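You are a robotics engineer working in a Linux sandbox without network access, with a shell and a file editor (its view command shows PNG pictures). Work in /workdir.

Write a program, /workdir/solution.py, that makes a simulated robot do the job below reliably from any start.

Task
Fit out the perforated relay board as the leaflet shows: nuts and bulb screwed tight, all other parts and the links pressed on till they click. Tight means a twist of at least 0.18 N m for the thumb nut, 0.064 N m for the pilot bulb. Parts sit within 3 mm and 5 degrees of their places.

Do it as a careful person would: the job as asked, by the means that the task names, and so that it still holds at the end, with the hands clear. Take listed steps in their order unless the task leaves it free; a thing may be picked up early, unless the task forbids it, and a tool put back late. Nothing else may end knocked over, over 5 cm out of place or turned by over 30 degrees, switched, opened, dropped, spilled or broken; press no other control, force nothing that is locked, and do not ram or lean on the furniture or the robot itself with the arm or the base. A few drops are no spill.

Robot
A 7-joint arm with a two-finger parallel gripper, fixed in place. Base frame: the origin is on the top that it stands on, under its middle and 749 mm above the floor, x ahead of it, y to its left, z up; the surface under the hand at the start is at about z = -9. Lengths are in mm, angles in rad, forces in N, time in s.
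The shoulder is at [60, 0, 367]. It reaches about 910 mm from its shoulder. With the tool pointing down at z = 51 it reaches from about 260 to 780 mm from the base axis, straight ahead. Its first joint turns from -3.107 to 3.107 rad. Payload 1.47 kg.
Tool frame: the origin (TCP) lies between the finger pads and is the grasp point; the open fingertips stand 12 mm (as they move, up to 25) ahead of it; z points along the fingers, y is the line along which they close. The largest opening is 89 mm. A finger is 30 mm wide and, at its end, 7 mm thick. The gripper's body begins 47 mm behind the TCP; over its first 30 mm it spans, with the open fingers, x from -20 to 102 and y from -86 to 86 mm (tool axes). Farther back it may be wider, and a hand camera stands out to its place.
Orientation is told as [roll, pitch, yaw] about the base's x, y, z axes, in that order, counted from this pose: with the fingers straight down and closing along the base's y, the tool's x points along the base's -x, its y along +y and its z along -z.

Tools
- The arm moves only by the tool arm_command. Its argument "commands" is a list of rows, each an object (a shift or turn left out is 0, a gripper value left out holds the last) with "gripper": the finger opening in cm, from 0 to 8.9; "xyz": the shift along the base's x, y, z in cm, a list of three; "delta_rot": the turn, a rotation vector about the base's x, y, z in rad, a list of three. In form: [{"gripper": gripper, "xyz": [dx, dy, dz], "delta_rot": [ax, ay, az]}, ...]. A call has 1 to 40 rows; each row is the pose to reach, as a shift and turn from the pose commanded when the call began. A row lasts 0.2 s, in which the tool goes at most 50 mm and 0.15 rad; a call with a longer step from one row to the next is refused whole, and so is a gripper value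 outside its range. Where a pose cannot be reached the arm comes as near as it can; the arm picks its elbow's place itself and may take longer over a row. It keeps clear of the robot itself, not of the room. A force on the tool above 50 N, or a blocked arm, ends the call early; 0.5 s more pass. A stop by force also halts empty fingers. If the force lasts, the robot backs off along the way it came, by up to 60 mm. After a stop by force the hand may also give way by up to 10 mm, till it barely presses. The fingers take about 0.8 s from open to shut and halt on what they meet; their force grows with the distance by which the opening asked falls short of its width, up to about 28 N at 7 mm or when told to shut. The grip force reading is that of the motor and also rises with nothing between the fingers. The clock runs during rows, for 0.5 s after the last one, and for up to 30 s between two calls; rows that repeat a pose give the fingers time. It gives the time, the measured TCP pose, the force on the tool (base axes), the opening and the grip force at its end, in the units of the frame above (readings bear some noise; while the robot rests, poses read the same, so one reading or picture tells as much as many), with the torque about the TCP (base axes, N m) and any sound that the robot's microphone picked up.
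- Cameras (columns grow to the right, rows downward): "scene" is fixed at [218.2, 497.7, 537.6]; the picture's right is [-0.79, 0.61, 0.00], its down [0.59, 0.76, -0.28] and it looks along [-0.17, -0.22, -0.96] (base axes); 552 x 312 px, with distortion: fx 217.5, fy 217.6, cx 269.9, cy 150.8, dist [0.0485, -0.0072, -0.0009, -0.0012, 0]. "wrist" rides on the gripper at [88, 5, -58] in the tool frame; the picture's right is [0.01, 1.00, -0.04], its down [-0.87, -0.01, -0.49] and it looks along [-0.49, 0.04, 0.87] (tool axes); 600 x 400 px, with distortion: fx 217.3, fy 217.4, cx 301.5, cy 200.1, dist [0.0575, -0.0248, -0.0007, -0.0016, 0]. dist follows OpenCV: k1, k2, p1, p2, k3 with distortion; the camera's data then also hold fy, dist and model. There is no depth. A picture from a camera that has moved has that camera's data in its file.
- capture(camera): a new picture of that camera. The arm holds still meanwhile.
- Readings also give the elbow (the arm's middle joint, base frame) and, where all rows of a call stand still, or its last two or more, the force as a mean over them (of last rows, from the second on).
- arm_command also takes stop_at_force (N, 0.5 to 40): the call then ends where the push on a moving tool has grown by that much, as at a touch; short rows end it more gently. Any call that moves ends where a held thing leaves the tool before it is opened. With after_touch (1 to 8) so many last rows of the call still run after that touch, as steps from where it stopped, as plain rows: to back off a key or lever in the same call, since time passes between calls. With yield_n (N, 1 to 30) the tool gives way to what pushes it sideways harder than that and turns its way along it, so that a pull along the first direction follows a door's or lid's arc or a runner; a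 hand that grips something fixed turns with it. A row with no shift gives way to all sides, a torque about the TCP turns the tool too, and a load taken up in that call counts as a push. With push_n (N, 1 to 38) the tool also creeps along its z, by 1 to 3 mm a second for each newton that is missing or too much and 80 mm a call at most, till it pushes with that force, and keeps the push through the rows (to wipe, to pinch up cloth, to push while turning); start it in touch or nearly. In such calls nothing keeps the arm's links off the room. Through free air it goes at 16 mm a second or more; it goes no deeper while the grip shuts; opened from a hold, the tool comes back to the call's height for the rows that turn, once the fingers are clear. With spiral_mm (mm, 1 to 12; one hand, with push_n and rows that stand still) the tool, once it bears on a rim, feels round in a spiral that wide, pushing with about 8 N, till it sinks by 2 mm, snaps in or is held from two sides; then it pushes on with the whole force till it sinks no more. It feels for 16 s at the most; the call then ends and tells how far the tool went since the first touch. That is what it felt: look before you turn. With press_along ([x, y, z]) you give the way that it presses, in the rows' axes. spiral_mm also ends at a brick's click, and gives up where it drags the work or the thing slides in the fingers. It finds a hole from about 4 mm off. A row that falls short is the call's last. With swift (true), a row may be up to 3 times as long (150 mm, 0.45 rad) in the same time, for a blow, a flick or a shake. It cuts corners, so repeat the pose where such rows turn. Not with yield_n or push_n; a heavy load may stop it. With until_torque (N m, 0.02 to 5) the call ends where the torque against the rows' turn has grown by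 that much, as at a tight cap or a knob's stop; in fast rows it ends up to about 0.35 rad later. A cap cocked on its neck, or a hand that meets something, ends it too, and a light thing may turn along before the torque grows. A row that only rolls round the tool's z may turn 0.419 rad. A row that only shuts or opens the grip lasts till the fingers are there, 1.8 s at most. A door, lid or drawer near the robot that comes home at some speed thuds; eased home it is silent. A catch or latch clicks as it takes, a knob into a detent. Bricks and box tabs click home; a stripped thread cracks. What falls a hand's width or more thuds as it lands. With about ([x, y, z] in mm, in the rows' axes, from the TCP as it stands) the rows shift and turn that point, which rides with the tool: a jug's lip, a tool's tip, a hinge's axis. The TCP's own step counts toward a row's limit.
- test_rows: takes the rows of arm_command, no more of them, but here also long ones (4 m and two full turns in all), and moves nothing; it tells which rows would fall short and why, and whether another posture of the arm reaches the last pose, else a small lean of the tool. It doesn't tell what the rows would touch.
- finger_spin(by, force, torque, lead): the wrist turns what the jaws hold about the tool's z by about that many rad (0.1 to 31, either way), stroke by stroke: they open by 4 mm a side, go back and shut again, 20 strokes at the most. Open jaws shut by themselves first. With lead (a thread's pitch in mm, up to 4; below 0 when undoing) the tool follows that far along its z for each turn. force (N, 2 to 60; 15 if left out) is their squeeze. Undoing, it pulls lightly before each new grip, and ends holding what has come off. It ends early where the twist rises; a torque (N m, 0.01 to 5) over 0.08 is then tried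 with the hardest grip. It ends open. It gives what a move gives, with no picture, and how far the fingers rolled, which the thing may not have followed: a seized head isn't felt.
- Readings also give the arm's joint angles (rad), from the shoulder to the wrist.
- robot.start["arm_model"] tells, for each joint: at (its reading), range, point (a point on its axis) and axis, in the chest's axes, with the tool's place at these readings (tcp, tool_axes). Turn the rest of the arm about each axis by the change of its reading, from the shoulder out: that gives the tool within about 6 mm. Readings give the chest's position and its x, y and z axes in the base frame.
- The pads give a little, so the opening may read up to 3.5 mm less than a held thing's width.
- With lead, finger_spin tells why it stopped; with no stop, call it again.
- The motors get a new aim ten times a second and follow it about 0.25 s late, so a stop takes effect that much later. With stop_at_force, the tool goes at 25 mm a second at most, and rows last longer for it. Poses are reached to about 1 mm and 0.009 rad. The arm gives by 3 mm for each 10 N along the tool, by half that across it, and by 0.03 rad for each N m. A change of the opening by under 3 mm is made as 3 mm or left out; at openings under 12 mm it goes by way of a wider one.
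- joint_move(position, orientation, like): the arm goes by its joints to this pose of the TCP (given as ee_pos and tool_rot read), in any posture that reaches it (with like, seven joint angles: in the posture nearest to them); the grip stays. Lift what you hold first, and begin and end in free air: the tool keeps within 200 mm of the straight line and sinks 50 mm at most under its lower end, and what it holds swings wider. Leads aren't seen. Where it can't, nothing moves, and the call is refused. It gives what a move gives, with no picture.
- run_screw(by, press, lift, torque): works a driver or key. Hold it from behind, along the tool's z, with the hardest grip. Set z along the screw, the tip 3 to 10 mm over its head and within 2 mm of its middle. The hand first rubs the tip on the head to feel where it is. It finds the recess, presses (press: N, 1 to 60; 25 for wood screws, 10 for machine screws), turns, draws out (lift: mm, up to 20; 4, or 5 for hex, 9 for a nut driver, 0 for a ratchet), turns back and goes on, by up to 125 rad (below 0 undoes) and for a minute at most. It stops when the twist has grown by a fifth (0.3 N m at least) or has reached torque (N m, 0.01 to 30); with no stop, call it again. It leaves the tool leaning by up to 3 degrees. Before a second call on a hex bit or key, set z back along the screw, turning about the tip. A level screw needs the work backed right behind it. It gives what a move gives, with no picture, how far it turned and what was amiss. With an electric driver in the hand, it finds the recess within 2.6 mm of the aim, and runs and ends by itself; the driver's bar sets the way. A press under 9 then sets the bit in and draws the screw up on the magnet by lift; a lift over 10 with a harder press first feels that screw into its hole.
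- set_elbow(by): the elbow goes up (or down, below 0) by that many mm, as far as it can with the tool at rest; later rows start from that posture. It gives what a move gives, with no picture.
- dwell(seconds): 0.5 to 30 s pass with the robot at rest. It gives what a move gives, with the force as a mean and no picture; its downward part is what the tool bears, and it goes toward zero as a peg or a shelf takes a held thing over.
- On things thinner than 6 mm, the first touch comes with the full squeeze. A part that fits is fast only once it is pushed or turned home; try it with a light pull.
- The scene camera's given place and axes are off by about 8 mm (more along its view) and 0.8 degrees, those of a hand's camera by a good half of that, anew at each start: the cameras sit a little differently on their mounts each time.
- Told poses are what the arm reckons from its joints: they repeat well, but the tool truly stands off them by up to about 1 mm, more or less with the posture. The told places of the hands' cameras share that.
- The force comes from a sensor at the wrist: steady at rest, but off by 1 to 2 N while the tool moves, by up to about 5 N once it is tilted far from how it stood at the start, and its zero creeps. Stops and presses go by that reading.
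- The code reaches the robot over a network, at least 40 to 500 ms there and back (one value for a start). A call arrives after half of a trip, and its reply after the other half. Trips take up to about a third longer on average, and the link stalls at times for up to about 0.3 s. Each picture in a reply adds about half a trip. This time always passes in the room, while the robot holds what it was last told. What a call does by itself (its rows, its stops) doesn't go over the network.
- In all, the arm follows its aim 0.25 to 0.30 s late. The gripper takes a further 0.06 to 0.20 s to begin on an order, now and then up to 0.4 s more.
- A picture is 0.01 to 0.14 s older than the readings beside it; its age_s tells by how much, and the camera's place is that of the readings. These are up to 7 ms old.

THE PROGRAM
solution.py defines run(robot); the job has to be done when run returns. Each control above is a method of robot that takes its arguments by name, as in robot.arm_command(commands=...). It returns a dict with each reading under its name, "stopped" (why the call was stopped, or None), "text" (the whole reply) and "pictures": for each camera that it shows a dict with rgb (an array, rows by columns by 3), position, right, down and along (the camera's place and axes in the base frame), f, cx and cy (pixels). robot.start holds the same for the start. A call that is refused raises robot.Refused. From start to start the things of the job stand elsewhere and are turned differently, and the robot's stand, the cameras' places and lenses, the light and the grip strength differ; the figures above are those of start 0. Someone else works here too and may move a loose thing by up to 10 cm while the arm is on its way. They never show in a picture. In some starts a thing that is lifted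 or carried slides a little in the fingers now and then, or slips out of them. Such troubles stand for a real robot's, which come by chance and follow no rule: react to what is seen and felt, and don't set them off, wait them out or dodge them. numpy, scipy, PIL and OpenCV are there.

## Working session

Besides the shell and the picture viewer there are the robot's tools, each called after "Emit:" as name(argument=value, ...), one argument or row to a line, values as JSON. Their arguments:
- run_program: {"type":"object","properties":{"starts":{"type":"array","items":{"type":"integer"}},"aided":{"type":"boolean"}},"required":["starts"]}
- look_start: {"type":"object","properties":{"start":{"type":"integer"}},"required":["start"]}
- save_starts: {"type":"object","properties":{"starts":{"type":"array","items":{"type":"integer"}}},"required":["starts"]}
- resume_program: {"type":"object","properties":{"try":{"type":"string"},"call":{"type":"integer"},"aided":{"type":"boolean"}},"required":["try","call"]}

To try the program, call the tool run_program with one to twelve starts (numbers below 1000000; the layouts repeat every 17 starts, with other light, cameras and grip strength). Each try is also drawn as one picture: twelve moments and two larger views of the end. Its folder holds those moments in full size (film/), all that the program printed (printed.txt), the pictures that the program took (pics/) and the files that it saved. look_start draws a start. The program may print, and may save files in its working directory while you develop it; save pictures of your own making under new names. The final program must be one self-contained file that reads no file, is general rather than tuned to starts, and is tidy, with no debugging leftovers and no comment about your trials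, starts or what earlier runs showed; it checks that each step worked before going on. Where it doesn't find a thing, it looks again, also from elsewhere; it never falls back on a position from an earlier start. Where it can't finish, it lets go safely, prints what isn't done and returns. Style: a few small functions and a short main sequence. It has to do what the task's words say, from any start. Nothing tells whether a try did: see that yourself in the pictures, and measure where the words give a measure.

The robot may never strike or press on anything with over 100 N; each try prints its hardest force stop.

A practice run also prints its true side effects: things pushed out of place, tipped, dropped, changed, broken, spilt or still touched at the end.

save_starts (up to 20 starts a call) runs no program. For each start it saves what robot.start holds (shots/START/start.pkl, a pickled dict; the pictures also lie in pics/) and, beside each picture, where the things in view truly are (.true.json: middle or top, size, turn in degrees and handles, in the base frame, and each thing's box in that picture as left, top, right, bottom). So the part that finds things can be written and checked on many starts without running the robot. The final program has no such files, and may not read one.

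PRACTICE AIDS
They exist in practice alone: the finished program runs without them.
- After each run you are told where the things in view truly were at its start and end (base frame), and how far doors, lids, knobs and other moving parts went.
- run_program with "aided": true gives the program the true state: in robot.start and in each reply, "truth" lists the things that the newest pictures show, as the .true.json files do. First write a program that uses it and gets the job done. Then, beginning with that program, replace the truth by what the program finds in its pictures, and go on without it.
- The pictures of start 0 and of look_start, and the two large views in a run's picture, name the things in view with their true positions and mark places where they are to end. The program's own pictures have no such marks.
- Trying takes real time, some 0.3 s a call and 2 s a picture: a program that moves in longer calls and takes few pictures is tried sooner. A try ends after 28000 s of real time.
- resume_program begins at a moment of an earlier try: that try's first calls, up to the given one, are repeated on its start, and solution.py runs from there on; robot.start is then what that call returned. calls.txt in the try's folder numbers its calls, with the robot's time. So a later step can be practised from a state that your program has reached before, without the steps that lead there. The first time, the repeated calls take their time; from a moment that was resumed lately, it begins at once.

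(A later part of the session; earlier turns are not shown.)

```bash
cd /workdir && cat src/10_base.py src/15_parts.py src/50_arm.py
```

```text
"""Fits out the relay practice board as its leaflet shows, using the hand camera, touch and sound.

Lengths are in mm, angles in rad, forces in N; poses are 4x4 matrices in the robot's base frame.
"""
import re
from dataclasses import dataclass
from functools import cached_property, lru_cache
from itertools import chain, islice, permutations, product

import cv2
import numpy as np
from scipy import ndimage
from scipy.optimize import least_squares
from scipy.spatial import ConvexHull
from scipy.spatial.transform import Rotation

PI = np.pi


class Trouble(Exception):
    """A step did not work."""


# ---------------------------------------------------------------- geometry

def shift(x=0.0, y=0.0, z=0.0):
    pose = np.eye(4)
    pose[:3, 3] = x, y, z
    return pose


def turn(x=0.0, y=0.0, z=0.0):
    pose = np.eye(4)
    pose[:3, :3] = cv2.Rodrigues(np.array([x, y, z], float))[0]
    return pose


def nudge(step):
    """The pose made of a shift and a rotation vector."""
    return shift(*step[:3]) @ turn(*step[3:6])


def inv(pose):
    return np.linalg.inv(pose)


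def apply(pose, points):
    return np.asarray(points, float) @ pose[:3, :3].T + pose[:3, 3]


def rotvec(pose):
    return Rotation.from_matrix(pose[:3, :3]).as_rotvec()


def steps(pose):
    """The shift and the rotation vector of a pose."""
    return np.r_[pose[:3, 3], rotvec(pose)]


def norm(vectors):
    return np.linalg.norm(vectors, axis=-1)


def unit(vectors):
    return vectors / np.maximum(norm(vectors), 1e-9)[..., None]


def wrap(angle):
    return (angle + PI) % (2 * PI) - PI


def heading(pose):
    """The direction of a pose's x axis, seen from above."""
    return np.arctan2(pose[1, 0], pose[0, 0])


def tilt(pose):
    return np.arccos(np.clip(pose[2, 2], -1, 1))


def grid(*axes):
    return np.stack(np.meshgrid(*axes, indexing="ij"), -1).astype(float)


def best_of(pairs):
    """The pair with the highest score."""
    return max(pairs, key=lambda pair: pair[0])


DOWN = turn(x=PI)
TOOL_ZERO = turn(y=PI)


# ---------------------------------------------------------------- the parts, at their nominal size

COLOURS = {  # red, green and blue where the board's grey reads 100
    "grey": (96, 95, 91), "steel": (104, 104, 102), "slate": (87, 85, 82), "black": (36, 35, 33),
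    "cream": (131, 127, 119), "white": (140, 138, 132), "sky": (52, 76, 106), "blue": (40, 52, 92),
    "green": (45, 78, 43), "lime": (109, 133, 69), "yellow": (130, 103, 30), "orange": (135, 72, 27),
    "red": (114, 39, 33), "brown": (85, 50, 39), "brass": (80, 62, 32), "bronze": (38, 21, 7), "copper": (82, 57, 40),
    "wood": (82, 63, 44)}
SIDES, ROUND = (-1, 1), 24
BOARD = (165, 120, 16)  # half its length, half its width, its height
PITCH, HOLES = 6.4, np.array([47, 33])


class Solid:
    """A convex body of one colour."""

    def __init__(self, colour, corners):
        self.colour, self.corners = colour, np.reshape(corners, (-1, 3)).astype(float)
        self.planes = np.unique(ConvexHull(self.corners).equations.round(4), axis=0)

    def hit(self, origins, rays):
        """How far each ray goes to the solid (inf if it misses), and the normal there."""
        slopes = rays @ self.planes[:, :3].T + 1e-9
        lengths = -(origins @ self.planes[:, :3].T + self.planes[:, 3]) / slopes
        entries = np.where(slopes < 0, lengths, 0)
        entry, leave = entries.max(-1), np.where(slopes > 0, lengths, np.inf).min(-1)
        return np.where(entry < leave, entry, np.inf), self.planes[entries.argmax(-1), :3]


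def corners_of(solids):
    return np.vstack([solid.corners for solid in solids])


def moved(solids, pose):
    return [Solid(solid.colour, apply(pose, solid.corners)) for solid in solids]


def height_of(things, points):
    """How far these pairs of solids and pose reach up over each of the points."""
    drops = [solid.hit(apply(inv(pose), points + [0, 0, 500]), -pose[2, :3])[0] for solids, pose in things for solid in solids]
    return 500 - np.min([np.full(points.shape[:-1], 500), *drops], 0)


def box(colour, *spans, bevel=0):
    """A box from its three spans; a single number is half of a centred span."""
    corners = np.array(list(product(*(span if np.ndim(span) else (-span, span) for span in spans))))
    return Solid(colour, corners - bevel * np.sign(corners - corners.mean(0)) * (1 - np.eye(3))[:, None])


def spun(colour, outline, x=0, y=0):
    """A body of revolution from pairs of radius and height."""
    angles = np.arange(0.5, ROUND) * 2 * PI / ROUND
    return Solid(colour, [(x + r * np.cos(a), y + r * np.sin(a), z) for r, z in outline for a in angles])


def peg(colour, radius, low, high, x=0, y=0):
    return spun(colour, [(radius, low), (radius, high)], x, y)


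def relay(colour):
    return [box(colour, 22.6, (-11.5, 31), (57, 80)), box(colour, 22.6, (0, 31), (11, 57)), box("black", 22.6, 29.5, (0, 11)),
            box(colour, 22.6, (-30.8, -17), (11, 41.5)), box("black", 22.5, (-17, 0), (11, 57)),
            box("grey", 22.6, (1.5, 22.5), (77, 80.8)), box("grey", 22.6, (22.4, 31), (77, 82.7)),
            peg("blue", 5, 80, 85, -13.2, 11.7), peg("red", 2.8, 80, 82.5, .5, 11), peg("green", 3.3, 80, 84, 13, 8),
            box("black", (6, 19.7), (14.6, 22.4), (80, 81.1)),
            *(peg(ring, radius, z, z + rise, x, y) for ring, radius, rise in (("orange", 3.6, .8), ("black", 1.4, .9))
              for xs, y, z in (((-15.7, -5.2, 5.2, 15.7), -5.3, 80), ((-16, 0, 16), -24.4, 41.5)) for x in xs),
            *(box("copper", (x - 1, x + 1), (31, 46), (64.3, 66.3)) for x in (-12, 1.3, 14.5))]


def block(colour, label):
    body = [(x, side * y, z) for x in (-7.5, 7.5) for side in SIDES for y, z in ((24, 7), (24, 30), (17.2, 44))]
    return [Solid(colour, body), box(colour, 7.5, (18.5, 24), (0, 7)), box(colour, 7.5, (-24, -18.5), (0, 7)),
            box(label, 7, 4.1, (43, 44.2)), *(peg("steel", 3.8, 43, 44.5, 0, y) for y in (-10.5, 10.5))]


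def cover(colour):
    walls = [apply(turn(z=k * PI / 6), [(r, 0, z) for r in (5.3, 8.3) for z in (0, 8)]) for k in range(13)]
    return [spun(colour, [(8.1, 8), (8.1, 10), (7.1, 11)]), *(Solid(colour, pair) for pair in zip(walls, walls[1:]))]


def link(colour, half):
    bend = [shift(z=34.8 - half) @ turn(y=-a) for a in np.linspace(0, PI, 7)]
    ring = [(half + 2.1 * np.cos(a), 2.1 * np.sin(a), 0) for a in np.arange(8) * PI / 4]
    rings = [apply(pose, ring) for pose in [shift(z=10), *bend, shift(z=10) @ turn(y=PI)]]
    return [*(Solid(colour, pair) for pair in zip(rings, rings[1:])), *(peg("copper", 1.3, 0, 10, x) for x in (-half, half))]


RAIL = [box("steel", 150, 13.5, (0, 1)),
        *(box("steel", 150, (side * 12.5, side * y), (z, 7.5)) for side in SIDES for y, z in ((13.5, 0), (17.5, 6.5))),
        *(peg("black", 2.7, 1, 13.5, x) for x in (-84, -14)), *(peg("orange", 2.7, 1, 13.5, x) for x in (40, 70, 100))]
NUT = [peg("black", 12.6, 8, 17.7), peg("brass", 6.7, 0, 8)]
FUSE_BASE = [box("cream", 12.7, 27.8, (0, 10.6), bevel=.8), box("brass", 7.3, 7.2, (10, 12)),
             *(box("cream", 12.5, (side * 7.2, side * 20.7), (9, 20.8)) for side in SIDES),
             *(box("cream", (side * 7.3, side * 12.5), 8, (9, 20.8)) for side in SIDES),
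             *(peg("steel", 2.8, 10, 12, 0, y) for y in (-23.7, 23.7))]
BREAKER = [box("black", 16.5, 33, (0, 26.2), bevel=2), box("red", 6.7, (-13.4, -2.7), (26, 34.6)),
           box("white", 13.1, (3.5, 11.6), (26, 26.6)), *(peg("steel", 3, 26, 27, x, y) for x in (-8, 8) for y in (-25, 25))]
SWITCH = [box("cream", 17.4, 26, (0, 16.7), bevel=2.5), box("lime", 6.9, (-8.7, 19.1), (16, 21.4)),
          peg("steel", 2.4, 16, 18, 0, -17.7)]
LAMPHOLDER = [box("cream", 23, 23, (0, 11.3), bevel=3.3), spun("cream", [(20, 11), (12, 18)]), peg("cream", 12.5, 17, 31.3),
              peg("bronze", 7.4, 31, 31.4), *(peg("steel", 2.6, 10, 11.8, x, y) for x in (-17, 17) for y in (-17, 17))]
BULB = [spun("orange", [(6.2, 19.8), (11.3, 29), (13.8, 37), (14.1, 44), (13.2, 51), (9.9, 56.5), (4, 60)]),
        peg("steel", 6.2, 0, 20)]
CARRIER = [box("brown", 9.8, 17.9, (9, 24.7), bevel=.8), box("white", 4.2, 8.3, (24, 24.9)), peg("brass", 5, 0, 9)]
X, Y = 0, PI / 2
LEAN, PUSH = 9, 38  # the forces that ease a part onto its seat, and that press it home


@dataclass(eq=False)
class Part:
    """One part of the kit. Its frame stands under it, and is turned like its host's once it is in place."""
    name: str
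    solids: list
    folds: int = 1  # how many turns about its z look alike
    grips: list = ()  # each: the way to close along, the width, the point to hold and how far the fingertips go past it
    host: "Part" = None
    seat: tuple = (0, 0, 0)  # its place in the host's frame
    entry: tuple = (0, 0)  # heights over the seat: where it meets the host's rim, and below which it has gone in
    rack: tuple = (0, 0, 0, 0)  # what it is laid out on: half the length and width, the height, and that of its foot
    thread: tuple = None  # the torque to reach and the lead
    clicks: bool = True
    forces: tuple = (LEAN, PUSH)  # to use while it is held
    spots: list = ()  # where the fingertips may press on it, told like grips; if none, on the middle of its top
    needs: "Part" = None  # what has to be fitted before it, if that is not its host
    pose: np.ndarray = None
    rack_pose: np.ndarray = None
    strayed: bool = False  # whether it may lie otherwise than it was laid out
    mounted: bool = False
    done: bool = False

    def resize(self, size):
        spots = self.spots or [(X, 0, (0, 0, self.corners[:, 2].max()), 0)]
        self.spots, self.grips = ([(axis, *(np.multiply(length, size) for length in lengths)) for axis, *lengths in grips]
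                                  for grips in (spots, self.grips))
        self.solids = moved(self.solids, size * np.eye(4))
        self.seat, self.entry, self.rack = (np.multiply(lengths, size) for lengths in (self.seat, self.entry, self.rack))
        return self

    @property
    def goal(self):
        return self.host.pose @ shift(*self.seat)

    @property
    def corners(self):
        return corners_of(self.solids)

    @cached_property
    def middle(self):
        volumes = [ConvexHull(solid.corners).volume for solid in self.solids]
        return np.average([solid.corners.mean(0) for solid in self.solids], 0, volumes)

    @cached_property
    def rests(self):
        """The poses in which it can lie on a level top, with its middle over that top's origin; the most upright first."""
        planes, rests = ConvexHull(self.corners).equations, []
        heights = -planes @ [*self.middle, 1]
        for height, up in sorted(zip(heights, -planes[:, :3]), key=lambda face: face[0]):
            steady = height < 3.6 * heights.min() and max(planes @ [*self.middle - height * up, 1]) < 0.01
            if steady and all(pose[2, :3] @ up < 0.9 for rest in rests for pose in self.alike(rest)):
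                tumble = turn(y=-np.arctan2(norm(up[:2]), up[2])) @ turn(z=-np.arctan2(up[1], up[0]))
                rests.append(shift(z=height) @ tumble @ shift(*-self.middle))
        return sorted(rests, key=tilt)

    def alike(self, pose):
        """The poses that cannot be told from this one."""
        return [pose @ turn(z=2 * PI * k / self.folds) for k in range(self.folds)]


def kit(size):
    """The board, and after it the parts in the leaflet's order."""
    board = Part("board", [box("grey", *BOARD[:2], (-BOARD[2], 0)), *(peg("steel", 3, 0, 14, x, 52) for x in (-135, 135))])
    rail = Part("rail", RAIL, 1, [(Y, 35, (x, 0, 5), 3.3) for x in (0, 30, -30, 60, -60)], board, (0, 52, 0), (14, 5),
                rack=(120, 13, 10, 11.5), clicks=False)
    nuts = [Part(f"{side} nut", NUT, ROUND, [(X, 25.2, (0, 0, 14), 4.5)], board, (x, 52, 1), (12, 8.5),
                 thread=(0.27, 0.7), clicks=False, needs=rail) for side, x in (("left", -135), ("right", 135))]
    relays = [Part(f"{name} relay", relay(colour), 1, [(X, 45.2, (0, 0, 60), 15), (Y, 61.8, (0, 0, 30), 10)], rail,
                   (x, 0, 1), (12.5, 10), spots=[(Y, 0, (0, -6, 81), 0), (Y, 0, (6, 27, 82.7), 0)])
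              for name, colour, x in (("grey", "grey", -84), ("blue", "sky", -14))]
    blocks = [Part(f"{name} block", block(colour, label), 2, [(Y, 48, (0, 0, 25), 8), (X, 15, (0, 0, 36), 16)], rail,
                   (x, 0, 1), (7.5, 4.8))
              for name, colour, label, x in (("grey", "slate", "white", 40), ("blue", "blue", "white", 70),
                                             ("green", "green", "yellow", 100))]
    covers = [Part(f"{colour} cover", cover(colour), ROUND, [(X, 16.2, (0, 0, 7), 3.5)], host, (-13.2, 11.6, 80.5), (4.5, 2),
                   forces=(LEAN, 0)) for colour, host in zip(("red", "white"), relays)]
    links = [Part(f"{colour} link", link(colour, half), 2, [(X, 2 * half + 4.2, (0, 0, 25), 8), (Y, 4.2, (0, 0, 28), 6)],
                  host, seat, (10.5, 5.5), rack=(24, 12, 21, 9))
             for colour, half, host, seat in zip(("blue", "yellow", "red", "green"), (5.2, 5.2, 8, 8), relays * 2,
                                                 [(0, -5.3, 72)] * 2 + [(-8, -24.4, 33.5), (8, -24.4, 33.5)])]
    neck = [(k * PI / 8, 25, (0, 0, 25), 7) for k in (0, 2, 1, 3)]
    front = [Part(name, solids, folds, grips, board, (x, -62, 0), (8, 5.5), spots=[(*way, (0, 0, z), 0) for *way, z in spots])
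             for name, solids, folds, grips, x, *spots in (
                 ("fuse base", FUSE_BASE, 2, [(X, 25.4, (0, 0, 15), 10), (Y, 55.6, (0, 0, 6), 4)], -118, (X, 0, 20.8), (Y, 46, 12)),
                 ("breaker", BREAKER, 1, [(X, 33, (0, 0, 19), 12), (Y, 66, (0, 0, 19), 12)], -46, (X, 20, 26.6)),
                 ("switch", SWITCH, 1, [(X, 34.8, (0, 0, 10), 7), (Y, 52, (0, 0, 10), 7)], 30, (X, 20, 16.7)),
                 ("lampholder", LAMPHOLDER, 4, [*neck, (X, 46, (0, 0, 6), 3)], 110, (PI / 4, 43, 11.5), (X, 35, 13.5)))]
    bulb = Part("bulb", BULB, ROUND, [(X, 28.2, (0, 0, 40), 10)], front[3], (0, 0, 13.5), (18, 9),
                rack=(26, 26, 19, 4), thread=(0.1, 3.0), clicks=False)
    carrier = Part("fuse carrier", CARRIER, 2, [(X, 19.6, (0, 0, 19), 6), (Y, 35.8, (0, 0, 19), 6)], front[0],
                   (0, 0, 12.3), (9.7, 7.5), rack=(26, 26, 19, 11), forces=(22, PUSH))
    return [part.resize(size) for part in (board, rail, *nuts, *relays, *blocks, *covers, *links, *front, bulb, carrier)]


def fingertip(gap):
    """How far the fingertips stand ahead of the TCP."""
    return np.sqrt(55 ** 2 - (gap / 2 - 9) ** 2) - 29.9


def hand(gap):
    """The spans of the boxes that make up the hand's half on the tool's +y side."""
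    side, tip = gap / 2, fingertip(gap)
    return np.array([[(-15, 15), (side, side + 8), (-60, tip)], [(-19, 19), (side, side + 17), (-60, tip - 36)],
                     [(-19, 19), (side, side + 34), (-60, tip - 48)], [(-20, 20), (-1, side + 50), (-90, -47)],
                     [(0, 108), (-1, 34), (-110, -47)], *([(-x, x), (-1, 80 - x), (-280, -78)] for x in (24, 40, 56))])

# ---------------------------------------------------------------- the arm

SHOULDER, MAST = np.array([60.0, 0.0]), np.array([-112.0, 172.0])
STAND = [box("black", (-165, 139), (-132, 218), (62, 116)), peg("black", 117, -20, 12), peg("black", 100, 0, 62)], np.eye(4)
STAND_ROOM = [box("black", (-165, 142), (-134, 220), (-30, 106))], np.eye(4)  # what the hand keeps out of
WRIST = (0, 0, -247)  # in the tool's frame
LEVERS = np.array([500, 500, 500, 450, 250, 250, 120])  # about how far each joint moves the hand for a rad
GIVE = np.array([0.25, 0.25, 0.38])  # how far the tool gives way for each newton
OPEN, RELEASE = 88.0, 2.5  # the widest opening, and how far each finger goes back to let go


def azimuth(point):
    return np.arctan2(*(point[:2] - SHOULDER)[::-1])


def inner_limit(height):
    """How near to the shoulder's axis the upright tool moves freely at that height."""
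    return 220 + 0.7 * np.clip(height - 130, 0, 200)


def within(point, inset=0.0):
    """The point, moved that far inside the range of the upright tool."""
    radius = np.clip(norm(point[:2] - SHOULDER), max(inner_limit(0) + inset, inner_limit(point[2])), 745 - inset)
    side = min(azimuth(point), 1.8 - inset / radius)
    return np.r_[SHOULDER + radius * np.array([np.cos(side), np.sin(side)]), point[2]]


def under_wrist(pose):
    """Where the TCP would be if the tool hung straight down from the wrist."""
    return apply(pose, WRIST) + WRIST


def upright(point, spin=0.0):
    """The tool pointing down at a point, its camera turned by spin from the side away from the arm."""
    return shift(*point[:3]) @ turn(z=azimuth(point) + spin) @ DOWN


def raised(pose, height):
    """The pose itself if it is that high and not too near to the shoulder, or else one above it that is."""
    point = under_wrist(pose)
    rise = max(height - pose[2, 3], inner_limit(point[2]) - 2 - norm(point[:2] - SHOULDER))
    return shift(*within(point + [0, 0, rise], rise / 5) - point) @ pose if rise > 0 else pose


def between(start, end, step=45.0, swing=0.14):
    """Poses along the straight way from start to end, one for each row."""
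    way, spin = end[:3, 3] - start[:3, 3], rotvec(inv(start) @ end)
    count = int(np.ceil(max(norm(way) / step, norm(spin) / swing, 1e-6)))
    return [shift(*way * k / count) @ start @ turn(*spin * k / count) for k in range(1, count + 1)]


def path_through(stops):
    return [pose for a, b in zip(stops, stops[1:]) if not np.allclose(a, b, atol=1e-3) for pose in between(a, b)]


@lru_cache(64)
def hand_points(width, slack=0.0, step=4.0):
    """Points of the hand, in the tool's frame, as it opens from a width by the slack on each side."""
    points = []
    for spans, coarse in zip(hand(width), (1, 2, 3, 3, 3, 7, 7, 7)):
        spans[1, 1] += slack
        points.append(grid(*(np.linspace(a, b, 2 + int((b - a) / step / coarse)) for a, b in spans)).reshape(-1, 3))
    return np.vstack([np.vstack(points) * [1, side, 1] for side in SIDES])


def clearance(points, things, enough, upward=1):
    """How far the points keep from the things, up to enough; room above a thing counts upward times."""
    for solids, pose in things:
        corners = apply(pose, corners_of(solids))
        near = apply(inv(pose), points[((points > corners.min(0) - enough) & (points < corners.max(0) + enough)).all(1)])
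        for solid in solids if len(near) else ():
            planes = solid.planes / norm(solid.planes[:, :3] @ pose[:3, :3].T / [1, 1, upward])[:, None]
            enough = min(enough, (near @ planes[:, :3].T + planes[:, 3]).max(1).min())
            if enough <= 0:
                return 0
    return enough


class Arm:
    """Moves the tool to absolute poses and keeps the latest readings."""

    def __init__(self, robot):
        self.robot, self.model = robot, robot.start["arm_model"]
        self.chest = shift(*robot.start["chest position"])
        self.mount, self.zero = np.eye(4), np.zeros(3)
        self.owed, self.popped = 0, False  # how many clicks are yet to be heard; whether something came loose
        self.misses = []  # poses at which something went wrong
        self.read(robot.start)

    def read(self, reply):
        self.reply = reply
        self.aim = self.pose = shift(*reply["ee_pos"])
        self.pose[:3, :3] = Rotation.from_euler("xyz", reply["tool_rot"]).as_matrix() @ TOOL_ZERO[:3, :3]
        self.gap, self.force = reply["finger_gap"], reply["wrist_force"] - self.zero
        self.joints = np.array(reply["joint angles"])
        return reply

    def call(self, control, **arguments):
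        try:
            reply = getattr(self.robot, control)(**arguments)
        except self.robot.Refused as refusal:
            raise Trouble(refusal) from refusal
        sounds = "".join(re.findall("heard.*", reply["text"]))
        self.owed = max(self.owed + sounds.count("pop") - sounds.count("snap"), 0)
        self.popped = bool(self.owed) and (self.popped or "pop" in sounds)
        return self.read(reply) if "ee_pos" in reply else reply

    def rows(self, poses, gap=None, **options):
        """Runs through the poses, and notes the commanded pose that the next rows count from."""
        for first in range(0, len(poses), 40):
            start, batch = self.aim, poses[first:first + 40]
            commands = [{"xyz": ((pose - start)[:3, 3] / 10).tolist(), "delta_rot": rotvec(pose @ inv(start)).tolist(),
                         **({} if gap is None else {"gripper": float(np.clip(gap, 0, OPEN)) / 10})} for pose in batch]
            reply = self.call("arm_command", commands=commands, **options)
            if "on the row's line" in reply["text"]:
                way = unit((batch[-1] - start)[:3, 3])
                self.aim = shift(*way * (way @ (self.pose - start)[:3, 3])) @ start
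            if reply["stopped"] or "out of reach" in reply["text"] or "push_n" in options:
                break
            self.aim = batch[-1]
        return self.reply

    def move(self, pose, gap=None, step=45.0, rest=1, **options):
        return self.rows(between(self.aim, pose, step) + [pose] * rest, gap, **options)

    def grip(self):
        """Shuts the fingers, and again if a jolt has halted them."""
        for _ in range(3):
            if not self.rows([self.aim], 0)["stopped"]:
                break

    def lift(self, distance):
        return self.move(shift(z=distance) @ self.aim, step=8, rest=0)

    def lower(self, distance):
        """Goes down from free air until something is touched; forces count from here."""
        self.zero = self.zero + self.force
        return self.move(shift(z=-distance) @ self.aim, step=1, rest=0, stop_at_force=4)

    def press(self, force, done):
        """Pushes down in small steps, steering against drift but yielding to side forces; tells whether that force did it."""
        line = self.aim
        for _ in range(16):
            if done() or self.force[2] > force - 1.5:
                break
            drift = np.clip((line - self.pose)[:2, 3] + GIVE[:2] * self.force[:2], -1.5, 1.5)
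            aim = nudge(np.r_[0.8 * drift, -min(GIVE[2] * (force - self.force[2]), 2), 0.7 * rotvec(line @ inv(self.pose))])
            self.move(shift(*self.aim[:3, 3]) @ aim @ shift(*-self.aim[:3, 3]) @ self.aim, step=0.45, rest=0)
        result = done()
        if norm(self.force) > 3:
            self.move(shift(*(self.pose - line)[:3, 3] - 0.1 * GIVE * self.force) @ line, step=2.5)
            self.ease()
        return result

    def ease(self):
        """Gives way until the tool is all but free of load."""
        for _ in range(4):
            if norm(self.force - [0, 0, 2]) > 3:
                self.move(shift(*np.clip(0.8 * GIVE * (self.force - [0, 0, 2]), -2, 2)) @ self.aim, step=2)
                self.aim = self.pose

    def forward(self, joints):
        """The tool's pose at these joint angles, and each joint's axis and a point on it."""
        pose, axes, points = self.chest, [], []
        for angle, axis, point in zip(joints - self.model["at"], np.array(self.model["axis"]), np.array(self.model["point"])):
            axes.append(pose[:3, :3] @ axis)
            points.append(apply(pose, point))
            pose = pose @ shift(*point) @ turn(*axis * angle) @ shift(*-point)
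        tool = shift(*self.model["tcp"])
        tool[:3, :3] = np.array(self.model["tool_axes"]).T
        return pose @ tool, np.array(axes), np.array(points)

    def solve(self, pose, joints, margins=0.0):
        """The joint angles near these that reach the pose, or None."""
        low, high = (np.array(self.model["range"]) + np.outer(margins, [1, -1])).T
        for _ in range(40):
            joints = np.clip(joints, low, high)
            tool, axes, points = self.forward(joints)
            error = np.r_[(pose - tool)[:3, 3] / 300, rotvec(pose @ inv(tool))]
            if norm(error) < 1e-3:
                return joints
            slopes = np.c_[np.cross(axes, tool[:3, 3] - points) / 300, axes].T
            step = np.linalg.pinv(slopes) @ error
            slopes[:, (joints <= low) & (step < 0) | (joints >= high) & (step > 0)] = 0
            step = slopes.T @ np.linalg.solve(slopes @ slopes.T + 1e-4 * np.eye(6), error)
            joints = joints + step * min(1, 0.4 / norm(step))
        return None

    def posture(self, pose):
        """Joint angles that reach the pose with the elbow high and the arm clear of its column and mast, or None."""
        point = under_wrist(pose)
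        side, outside = azimuth(point), norm(point[:2] - SHOULDER) > inner_limit(point[2]) - 2
        seed = np.array([min(side, 1.3), 0.3, max(side - 1.3, 0), 2.2, 0, 0.6, wrap(side - heading(pose))])
        joints = self.solve(pose, seed, [.1, .1, .1, .03, .1, .1, .2]) if outside else None
        if joints is None:
            return None
        points = self.forward(joints)[2][:, :2]
        return joints if norm(np.linspace(points[1:], points[:-1]) - MAST).min() > 118 and norm(points[4] - SHOULDER) > 124 else None

    def sweep(self, start, end):
        """The tool's poses as the joints go evenly from start to end."""
        return [self.forward(joints)[0] for joints in np.linspace(start, end, 2 + int(norm((end - start) * LEVERS) / 30))]

    def swing(self, pose, joints, leg):
        """Goes to the pose by the joints, in legs of about that length."""
        for left in range(1 + int(norm((joints - self.joints) * LEVERS) / leg), 0, -1):
            stop = self.joints + (joints - self.joints) / left
            tool = self.forward(stop)[0] if left > 1 else pose
            angles = Rotation.from_matrix((tool @ TOOL_ZERO)[:3, :3]).as_euler("xyz")
            try:
                self.call("joint_move", position=tool[:3, 3].tolist(), orientation=angles.tolist(), like=stop.tolist())
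                self.aim = self.pose if self.reply["stopped"] else tool
            except Trouble:
                self.rows(path_through([self.aim, *self.sweep(self.joints, stop)[1:-1], tool]) + [tool])
            self.check_at(tool)

    def check_at(self, pose):
        """Makes sure that the tool is at the pose. If the arm is cramped, it stretches out to be free for the next try."""
        stopped = self.reply["stopped"]
        if "left the tool" in (stopped or ""):
            raise Trouble("it has slipped out of the fingers")
        if stopped or norm((pose - self.pose)[:3, 3]) > 15:
            self.misses.append(pose)
            point = under_wrist(self.pose)
            if not stopped:
                self.move(shift(*within(point + [0, 0, 20], 130) - point) @ self.pose, step=5, stop_at_force=5)
            raise Trouble(f"the arm did not get there ({stopped or 'out of reach'})")

    def travel(self, pose, floor, things=(STAND_ROOM,), gap=None, load=()):
        """Goes up until the hand and its load will clear the floor's height and the things, across, and down to the pose."""
        points = np.vstack([hand_points(self.gap, 0, 12), *load])
        for height in min(self.aim[2, 3], pose[2, 3]) + np.arange(0, 400, 12):
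            start, end = raised(self.aim, height), raised(pose, height)
            first, last = self.solve(start, self.joints), self.posture(end)
            if first is not None and last is not None and all(
                    swept[:, 2].min() > floor and clearance(swept, things, 15) >= 15
                    for swept in (apply(tool, points) for tool in self.sweep(first, last))):
                break
        else:
            self.misses.append(pose)
            raise Trouble("there is no free way")
        if start is not self.aim:
            self.move(start, rest=0)
            self.check_at(start)
        self.swing(end, last, 100 if len(load) else 700)
        if end is not pose or gap is not None and abs(gap - self.gap) > 1:
            self.move(pose, gap)
            self.check_at(pose)

    def look(self):
        return View(self.call("capture", camera="wrist")["pictures"]["wrist"], self.pose, self.gap, self.mount)

    def look_from(self, pose, floor):
        self.travel(pose, floor)
        return self.look()
```

```bash
cd /workdir && cat src/60_bench.py src/70_plan.py
```

```text
# ---------------------------------------------------------------- the bench: where things are, and moving among them

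SURVEY = [(-400, 1, (-170, -50, 70, 180)), (-220, -1, (160, 70, -50, -170)), (0, -1, (-150, -30, 100)),
          (220, 1, (-170, -50, 70, 160)), (400, -1, (180, 70, -50, -170))]  # each: x, the camera's side, and the ys
TABLE, SLOT = (560, 280), 38  # how far the table is searched along the board's x and y; the spacing of the links' rack
FLAT, RACKED, ASKEW = ((4, 4, rise, lean, lean, .15) for rise, lean in ((.3, .002), (1, .03), (4, .2)))  # doubts of a pose
LEAFLET = [Solid("white", [(x, y, z) for x in (-235, 235) for y, z in ((190, 0), (410, 0), (360, 290))])]


class Bench:
    """Knows the board and the parts, looks at them and moves the hand among them."""

    def __init__(self, arm, board, size, tint):
        self.arm, self.size, self.tint = arm, size, tint
        self.board, *self.parts = kit(size)
        self.board.pose, self.table = board, board @ shift(z=-BOARD[2])
        self.hold, self.board.done = None, True

    def things(self, *left_out):
        """The solids and pose of all that stands on the table, without the racks."""
        known = [part for part in (self.board, *self.parts) if part.pose is not None and part not in left_out]
        return [(LEAFLET, self.table), *((part.solids, part.pose) for part in known)]

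    def racks(self):
        return [([box("wood", *part.rack[:2], np.array([0, part.rack[2]]) - part.rack[3])], part.rack_pose)
                for part in self.parts if part.rack_pose is not None]

    def obstacles(self, *left_out):
        table, mast = box("wood", 900, 900, (-99, 0)), peg("black", 45, 0, 1000, *MAST)
        return [([table], self.table), ([mast], np.eye(4)), STAND_ROOM, *self.things(*left_out), *self.racks()]

    def loose(self):
        return [part for part in self.parts if not part.mounted and not (self.hold and self.hold.part is part)]

    def go(self, pose, gap=None):
        """Travels to the pose; on a long way it keeps above all loose parts, wherever they may be."""
        far = norm((pose - self.arm.pose)[:2, 3]) > 120
        tallest = max((part.corners[:, 2].max() for part in self.loose() if not part.rack[3]), default=0)
        floor = self.table[2, 3] + 12 + far * tallest
        self.arm.travel(pose, floor, self.obstacles(self.hold and self.hold.part), gap, self.hold.points() if self.hold else ())

    def look(self):
        view = self.arm.look()
        read_hues(view, self.board.pose, self.size, self.tint)
        return view

    def look_at(self, point, spin, distance, back, lean=0.0):
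        """Looks at a point from the nearest free pose to the one that is that far above it and back from it."""
        points, things = hand_points(self.arm.gap, 0, 12), self.obstacles()
        for rise, inset in sorted(product(range(0, 150, 15), range(0, 200, 20)), key=sum):
            pose = upright(within(point + [0, 0, rise], inset)) @ turn(y=lean) @ turn(z=-spin) @ shift(-back, 0, -distance)
            if clearance(apply(pose, points), things, 20) >= 20 and self.arm.posture(pose) is not None:
                self.go(pose)
                return self.look()
        raise Trouble("there is no place to look from")

    def look_down(self, point, side=1):
        lean = np.clip((norm(point[:2] - SHOULDER) - 250) / 300, 0, 0.35)
        return self.look_at(np.r_[point[:2], self.table[2, 3] + 150], 0.8 * side, 0, 65, lean)

    def close_ups(self, part):
        """Views of the part from three sides."""
        length, top = abs(part.corners[:, 0]).max(), apply(part.pose, part.corners)[:, 2].max()
        return [self.look_at(np.r_[apply(part.pose, part.middle + [k * max(length - 40, 0), 0, 0])[:2], top],
                             1.8 * k, 45, 45 - 30 * abs(k)) for k in np.array([-1, 0, 1]) * np.copysign(1, self.arm.joints[6])]

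    def sights(self, views, things):
        """Each view with the depth of what may hide a part in it."""
        return [(view, np.minimum(view.fingers, depth_of(view, [STAND, *things]))) for view in views]

    def refine(self, part, pose, views, *doubts):
        """How well a loose part fits the views, and its pose. Each doubt but the first counts only if it fits clearly better."""
        views = sorted(views, key=lambda view: norm((view.pose - pose)[:2, 3]))[:5]
        sights, best = self.sights(views, self.things(part) + self.racks()), (-np.inf, pose)
        for doubt in doubts:
            middle = shift(*apply(pose, part.middle))
            quality, fitted = match(sights, moved(part.solids, inv(middle) @ pose), middle, doubt)
            pose = fitted @ inv(middle) @ pose
            best = (quality, pose) if quality > best[0] + 0.05 else best
        return best

    def settle(self, part, pose, views):
        """Notes the pose of a part that stands as it was laid out; tells how well it fits the views."""
        quality, part.pose = self.refine(part, pose, views, RACKED if part.rack[3] else FLAT)
        part.rack_pose = part.pose if part.rack[3] else None
        return quality

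    def refine_seated(self, part):
        """Notes how a mounted part is shifted on the board or leans on its host; tells how far its top is off."""
        top = np.array([0, 0, part.spots[0][2][2]])
        quality, pose = match(self.sights(self.close_ups(part), self.things(part)), part.solids, part.pose,
                              [2, 2, 2, .04, .04, 1e-4 if part.folds == ROUND else .05])
        if quality < 0.2:
            return np.full(3, np.inf)
        pose = inv(part.goal) @ pose
        x, y, z = apply(pose, top) - top
        part.pose = part.goal @ (shift(x, y) if part.host is self.board else turn(-y / top[2], x / top[2])) @ turn(z=heading(pose))
        return np.array([x, y, z])

    def overview(self):
        return [self.look_down(apply(self.table, (x, y, 0)), side) for x, side, ys in SURVEY for y in ys]

    def find_group(self, parts, views):
        """Finds one part, or several that stand in a row in any order."""
        sights, found = self.sights(views, self.things(*parts)), []
        slots = [shift(x=(k - (len(parts) - 1) / 2) * SLOT * self.size) for k in range(len(parts))]
        for order in permutations(slots):
            row = [solid for part, slot in zip(parts, order) for solid in moved(part.solids, slot)]
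            score, pose = next(search(sights, row, shift(z=parts[0].rack[3]), 2 * PI / parts[0].folds, self.table, TABLE))
            found.append((score, pose @ np.array(order)))
        for part, pose in zip(parts, best_of(found)[1]):
            self.settle(part, pose, views)

    def survey(self):
        """Looks over the whole table and finds the parts: large ones first, and last the row of links."""
        views, links = self.overview(), [part for part in self.parts if part.name.endswith("link")]
        for part in sorted(self.parts, key=lambda part: round(ConvexHull(part.corners).volume))[::-1]:
            if part not in links:
                self.find_group([part], views)
        self.find_group(links, views)

    def ground_under(self, part):
        return shift(*apply(part.pose, part.middle)[:2], self.table[2, 3])

    def confirm(self, part):
        """Looks closely at a part; tells whether it still stands as it was laid out."""
        views, score, pose = self.close_ups(part), 1, part.pose
        if not part.rack[3]:
            score, pose = next(search(self.sights(views, self.things(part, self.board)), part.solids, part.rests[0], 2 * PI,
                                      self.ground_under(part), (16, 16)))
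        return score > 0.3 and self.settle(part, pose, views) > 0.3

    def guesses(self, part, views, ground, reach, count):
        """Scores and poses, best first, for a part that has strayed: that many for each way in which it can lie."""
        bases = [base for base in (self.board, self.parts[0], part.host) if base is not part]
        sights, tops = self.sights(views, self.things(part, *bases)), [(base.solids, base.pose) for base in bases] + self.racks()
        found = [islice(search(sights, part.solids, rest, 2 * PI, ground, reach, tops), count) for rest in part.rests]
        return sorted(chain(*found), key=lambda guess: -guess[0])

    def examine(self, part):
        """Looks closely at where a strayed part may be; gives the quality and the pose of the best fit."""
        views = self.close_ups(part)
        poses = [pose for _, pose in self.guesses(part, views, self.ground_under(part), (25, 25), 1)]
        poses += [pose for pose in (part.pose, part.rack_pose, part.goal @ shift(z=3))
                  if pose is not None and norm((pose - part.pose)[:2, 3]) < 40]
        fits = [self.refine(part, pose, views, FLAT, ASKEW) for pose in poses]
        return best_of((quality + 0.03 * (tilt(pose) < 0.3), pose) for quality, pose in fits)

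    def seek(self, part, views, ground, reach):
        """Examines the likeliest places that the views show, and the part's last one; tells whether it is found."""
        places, fits, last = [], [], part.pose
        for _, pose in self.guesses(part, views, ground, reach, 3):
            if all(norm(apply(pose, part.middle) - apply(place, part.middle)) > 25 for place in places):
                places.append(pose)
        for part.pose in (*places[:3], last):
            fits.append(self.examine(part))
            if fits[-1][0] > 0.45:
                break
        _, part.pose = best_of([(0.28, last), *fits])
        return part.pose is not last

    def locate(self, part):
        """Measures the part, looking for it first nearby and then everywhere if it has strayed; tells whether it is found."""
        ground = self.ground_under(part)
        part.strayed = part.strayed or not self.confirm(part)
        if not part.strayed:
            return True
        views = [self.look_down(apply(ground @ turn(z=k * PI / 2), (70, 0, 0)), (-1) ** k) for k in range(4)]
        return self.seek(part, views, ground, (170, 170)) or self.seek(part, self.overview(), self.table, TABLE)

    def free_spot(self, part):
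        """A point just over the table with room round it, well within reach of a leaning hand."""
        things = self.things(part) + self.racks()
        spots = apply(self.table, grid(range(-440, 441, 30), range(-250, 141, 30), [8]).reshape(-1, 3))
        return max((spot for spot in spots if azimuth(spot) < 1.4),
                   key=lambda spot: clearance(spot[None], things, 75) + 0.3 * clearance(spot + [(0, 0, 35)], things, 120, 4)
                   - 0.3 * abs(norm(spot[:2] - SHOULDER) - 430) - 0.03 * norm(spot - part.pose[:3, 3]))

    def stopovers(self, part):
        """Choices of poses in which to set a part down, in its rack or on a free spot; the most upright first."""
        spot = self.free_spot(part)
        places = [shift(*spot) @ turn(z=azimuth(spot) + k * PI / 4) for k in (1, 3, 5, 7)]
        rests = part.rests[0], turn(y=0.3) @ part.rests[0], *part.rests[1:]
        choices = [[pose for place in places for pose in part.alike(place @ rest)]
                   for rest in rests if tilt(rest) < tilt(part.pose) + 0.25]
        return choices if part.rack_pose is None else [part.alike(part.rack_pose), *choices]

    def shows(self, view, part):
        """Whether the view shows the part where it was thought to be, or cannot tell."""
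        quality, pose = match(self.sights([view], self.things(part) + self.racks()), part.solids, part.pose,
                              [2, 2, .1, .001, .001, .01], (2, 1, 1))
        return quality == 0 or quality > 0.15 and norm((pose - part.pose)[:3, 3]) < 3.5

    def check_around(self, part):
        """Makes sure of the loose parts near this one."""
        near = [other for other in self.loose() if other is not part and not other.rack[3]
                and norm((other.pose - part.pose)[:2, 3]) < 170]
        view = self.look_down(part.pose[:3, 3], -np.copysign(1, self.arm.joints[6])) if near else None
        for other in near:
            if not self.shows(view, other):
                self.locate(other)

    def check_host(self, host):
        """Measures a part that is to take another, unless it is fast on the board and has taken one already."""
        proven = host.host is self.board and any(part.mounted and part.host is host for part in self.parts)
        if host is not self.board and not proven:
            self.refine_seated(host)


# ---------------------------------------------------------------- choosing a grip

@dataclass
class Hold:
    """A way to hold a part, with the tool's poses where it is taken and where it may be put."""
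    part: Part
    width: float
    grasp: np.ndarray  # the tool's pose in the part's frame
    take: np.ndarray
    puts: tuple
    slack: float  # how far each finger stands off the part before it is taken

    def overlap(self, tool):
        """How far the tool must rise from this pose to have the fingers above the part."""
        return apply(tool, self.points())[:, 2].max() - apply(tool, hand_points(self.width))[:, 2].min()

    def points(self):
        """Points of the part's box in the tool's frame."""
        spans = zip(self.part.corners.min(0), self.part.corners.max(0))
        return apply(inv(self.grasp), grid(*(np.linspace(a, b, 2 + int((b - a) / 20)) for a, b in spans)).reshape(-1, 3))


def strain(tool):
    """How awkward a pose of the tool is for the arm."""
    return 8 * tilt(tool @ DOWN) ** 2 + (wrap(heading(tool) - azimuth(tool[:3, 3])) / 2.4) ** 4


def grasps_of(part, grips, poses):
    """The ways to hold the part with the fingers pointing downward at all the poses: least cost, cost, width and grasp."""
    for rank, (axis, width, point, depth) in enumerate(grips):
        for flip, pitch in product((0, PI)[:1 + part.folds % 2], np.radians(range(-180, 180, 6))):
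            frame = shift(*point) @ turn(z=flip + axis + PI / 2) @ DOWN @ turn(y=pitch)
            leans = np.array([min(tilt(pose @ frame @ DOWN) for pose in choices) for choices in poses])
            for offset, share in product((0, 4, -4, 8, -8, 11, -11, 13, -13), (1, 0.5, 0)) if leans.max() < 1.25 else ():
                cost = 0.4 * rank + (offset / 10) ** 2 + 0.7 * (1 - share) ** 2
                yield cost + 8 * leans @ leans, cost, width, frame @ shift(offset, 0, share * depth - fingertip(width))


def stance(arm, tools, width, slacks, things, limit):
    """The cheapest of these tool poses that is free and in reach: its cost, the pose and the fingers' slack."""
    best = limit, None, None
    for tool in sorted(tools, key=strain):
        if strain(tool) >= best[0]:
            break
        if clearance(apply(tool, hand_points(width, min(slacks))), things, 1, 4) < 1:
            continue
        room, slack = best_of((clearance(apply(tool, hand_points(width, slack)), things, min(slack + 1.5, 6), 4), slack)
                              for slack in slacks)
        cost = strain(tool) + 8 / room - 8 / min(max(slacks) + 1.5, 6)
        cost += sum(3 * np.exp(-norm(np.r_[(tool - miss)[:2, 3] / 30, rotvec(tool @ inv(miss)) / 0.4]) ** 2) for miss in arm.misses)
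        if cost < best[0] and arm.posture(tool) is not None:
            best = cost, tool, slack
    return best


def plan(bench, part, grips, *goals):
    """The best hold that takes the part from where it is to each goal, or None. A goal is a choice of poses."""
    best, limit = None, 40
    things, starts = bench.obstacles(part), part.alike(part.pose)
    for least, cost, width, grasp in sorted(grasps_of(part, grips, (starts, *goals)), key=lambda way: way[0]):
        if least >= limit:
            break
        if clearance(hand_points(width + 4) - [0, 0, 4], [(part.solids, inv(grasp))], 1.5) < 1.5:
            continue
        take_cost, take, slack = stance(bench.arm, starts @ grasp, width, (7, 4.5, 2.5), things, limit - cost)
        cost += take_cost
        put_costs, puts, _ = zip(*(stance(bench.arm, goal @ grasp, width, (RELEASE,), things, limit - cost) for goal in goals))
        if all(tool is not None for tool in (take, *puts)) and cost + sum(put_costs) < limit:
            best, limit = Hold(part, width, grasp, take, puts, slack), cost + sum(put_costs)
    return best
```

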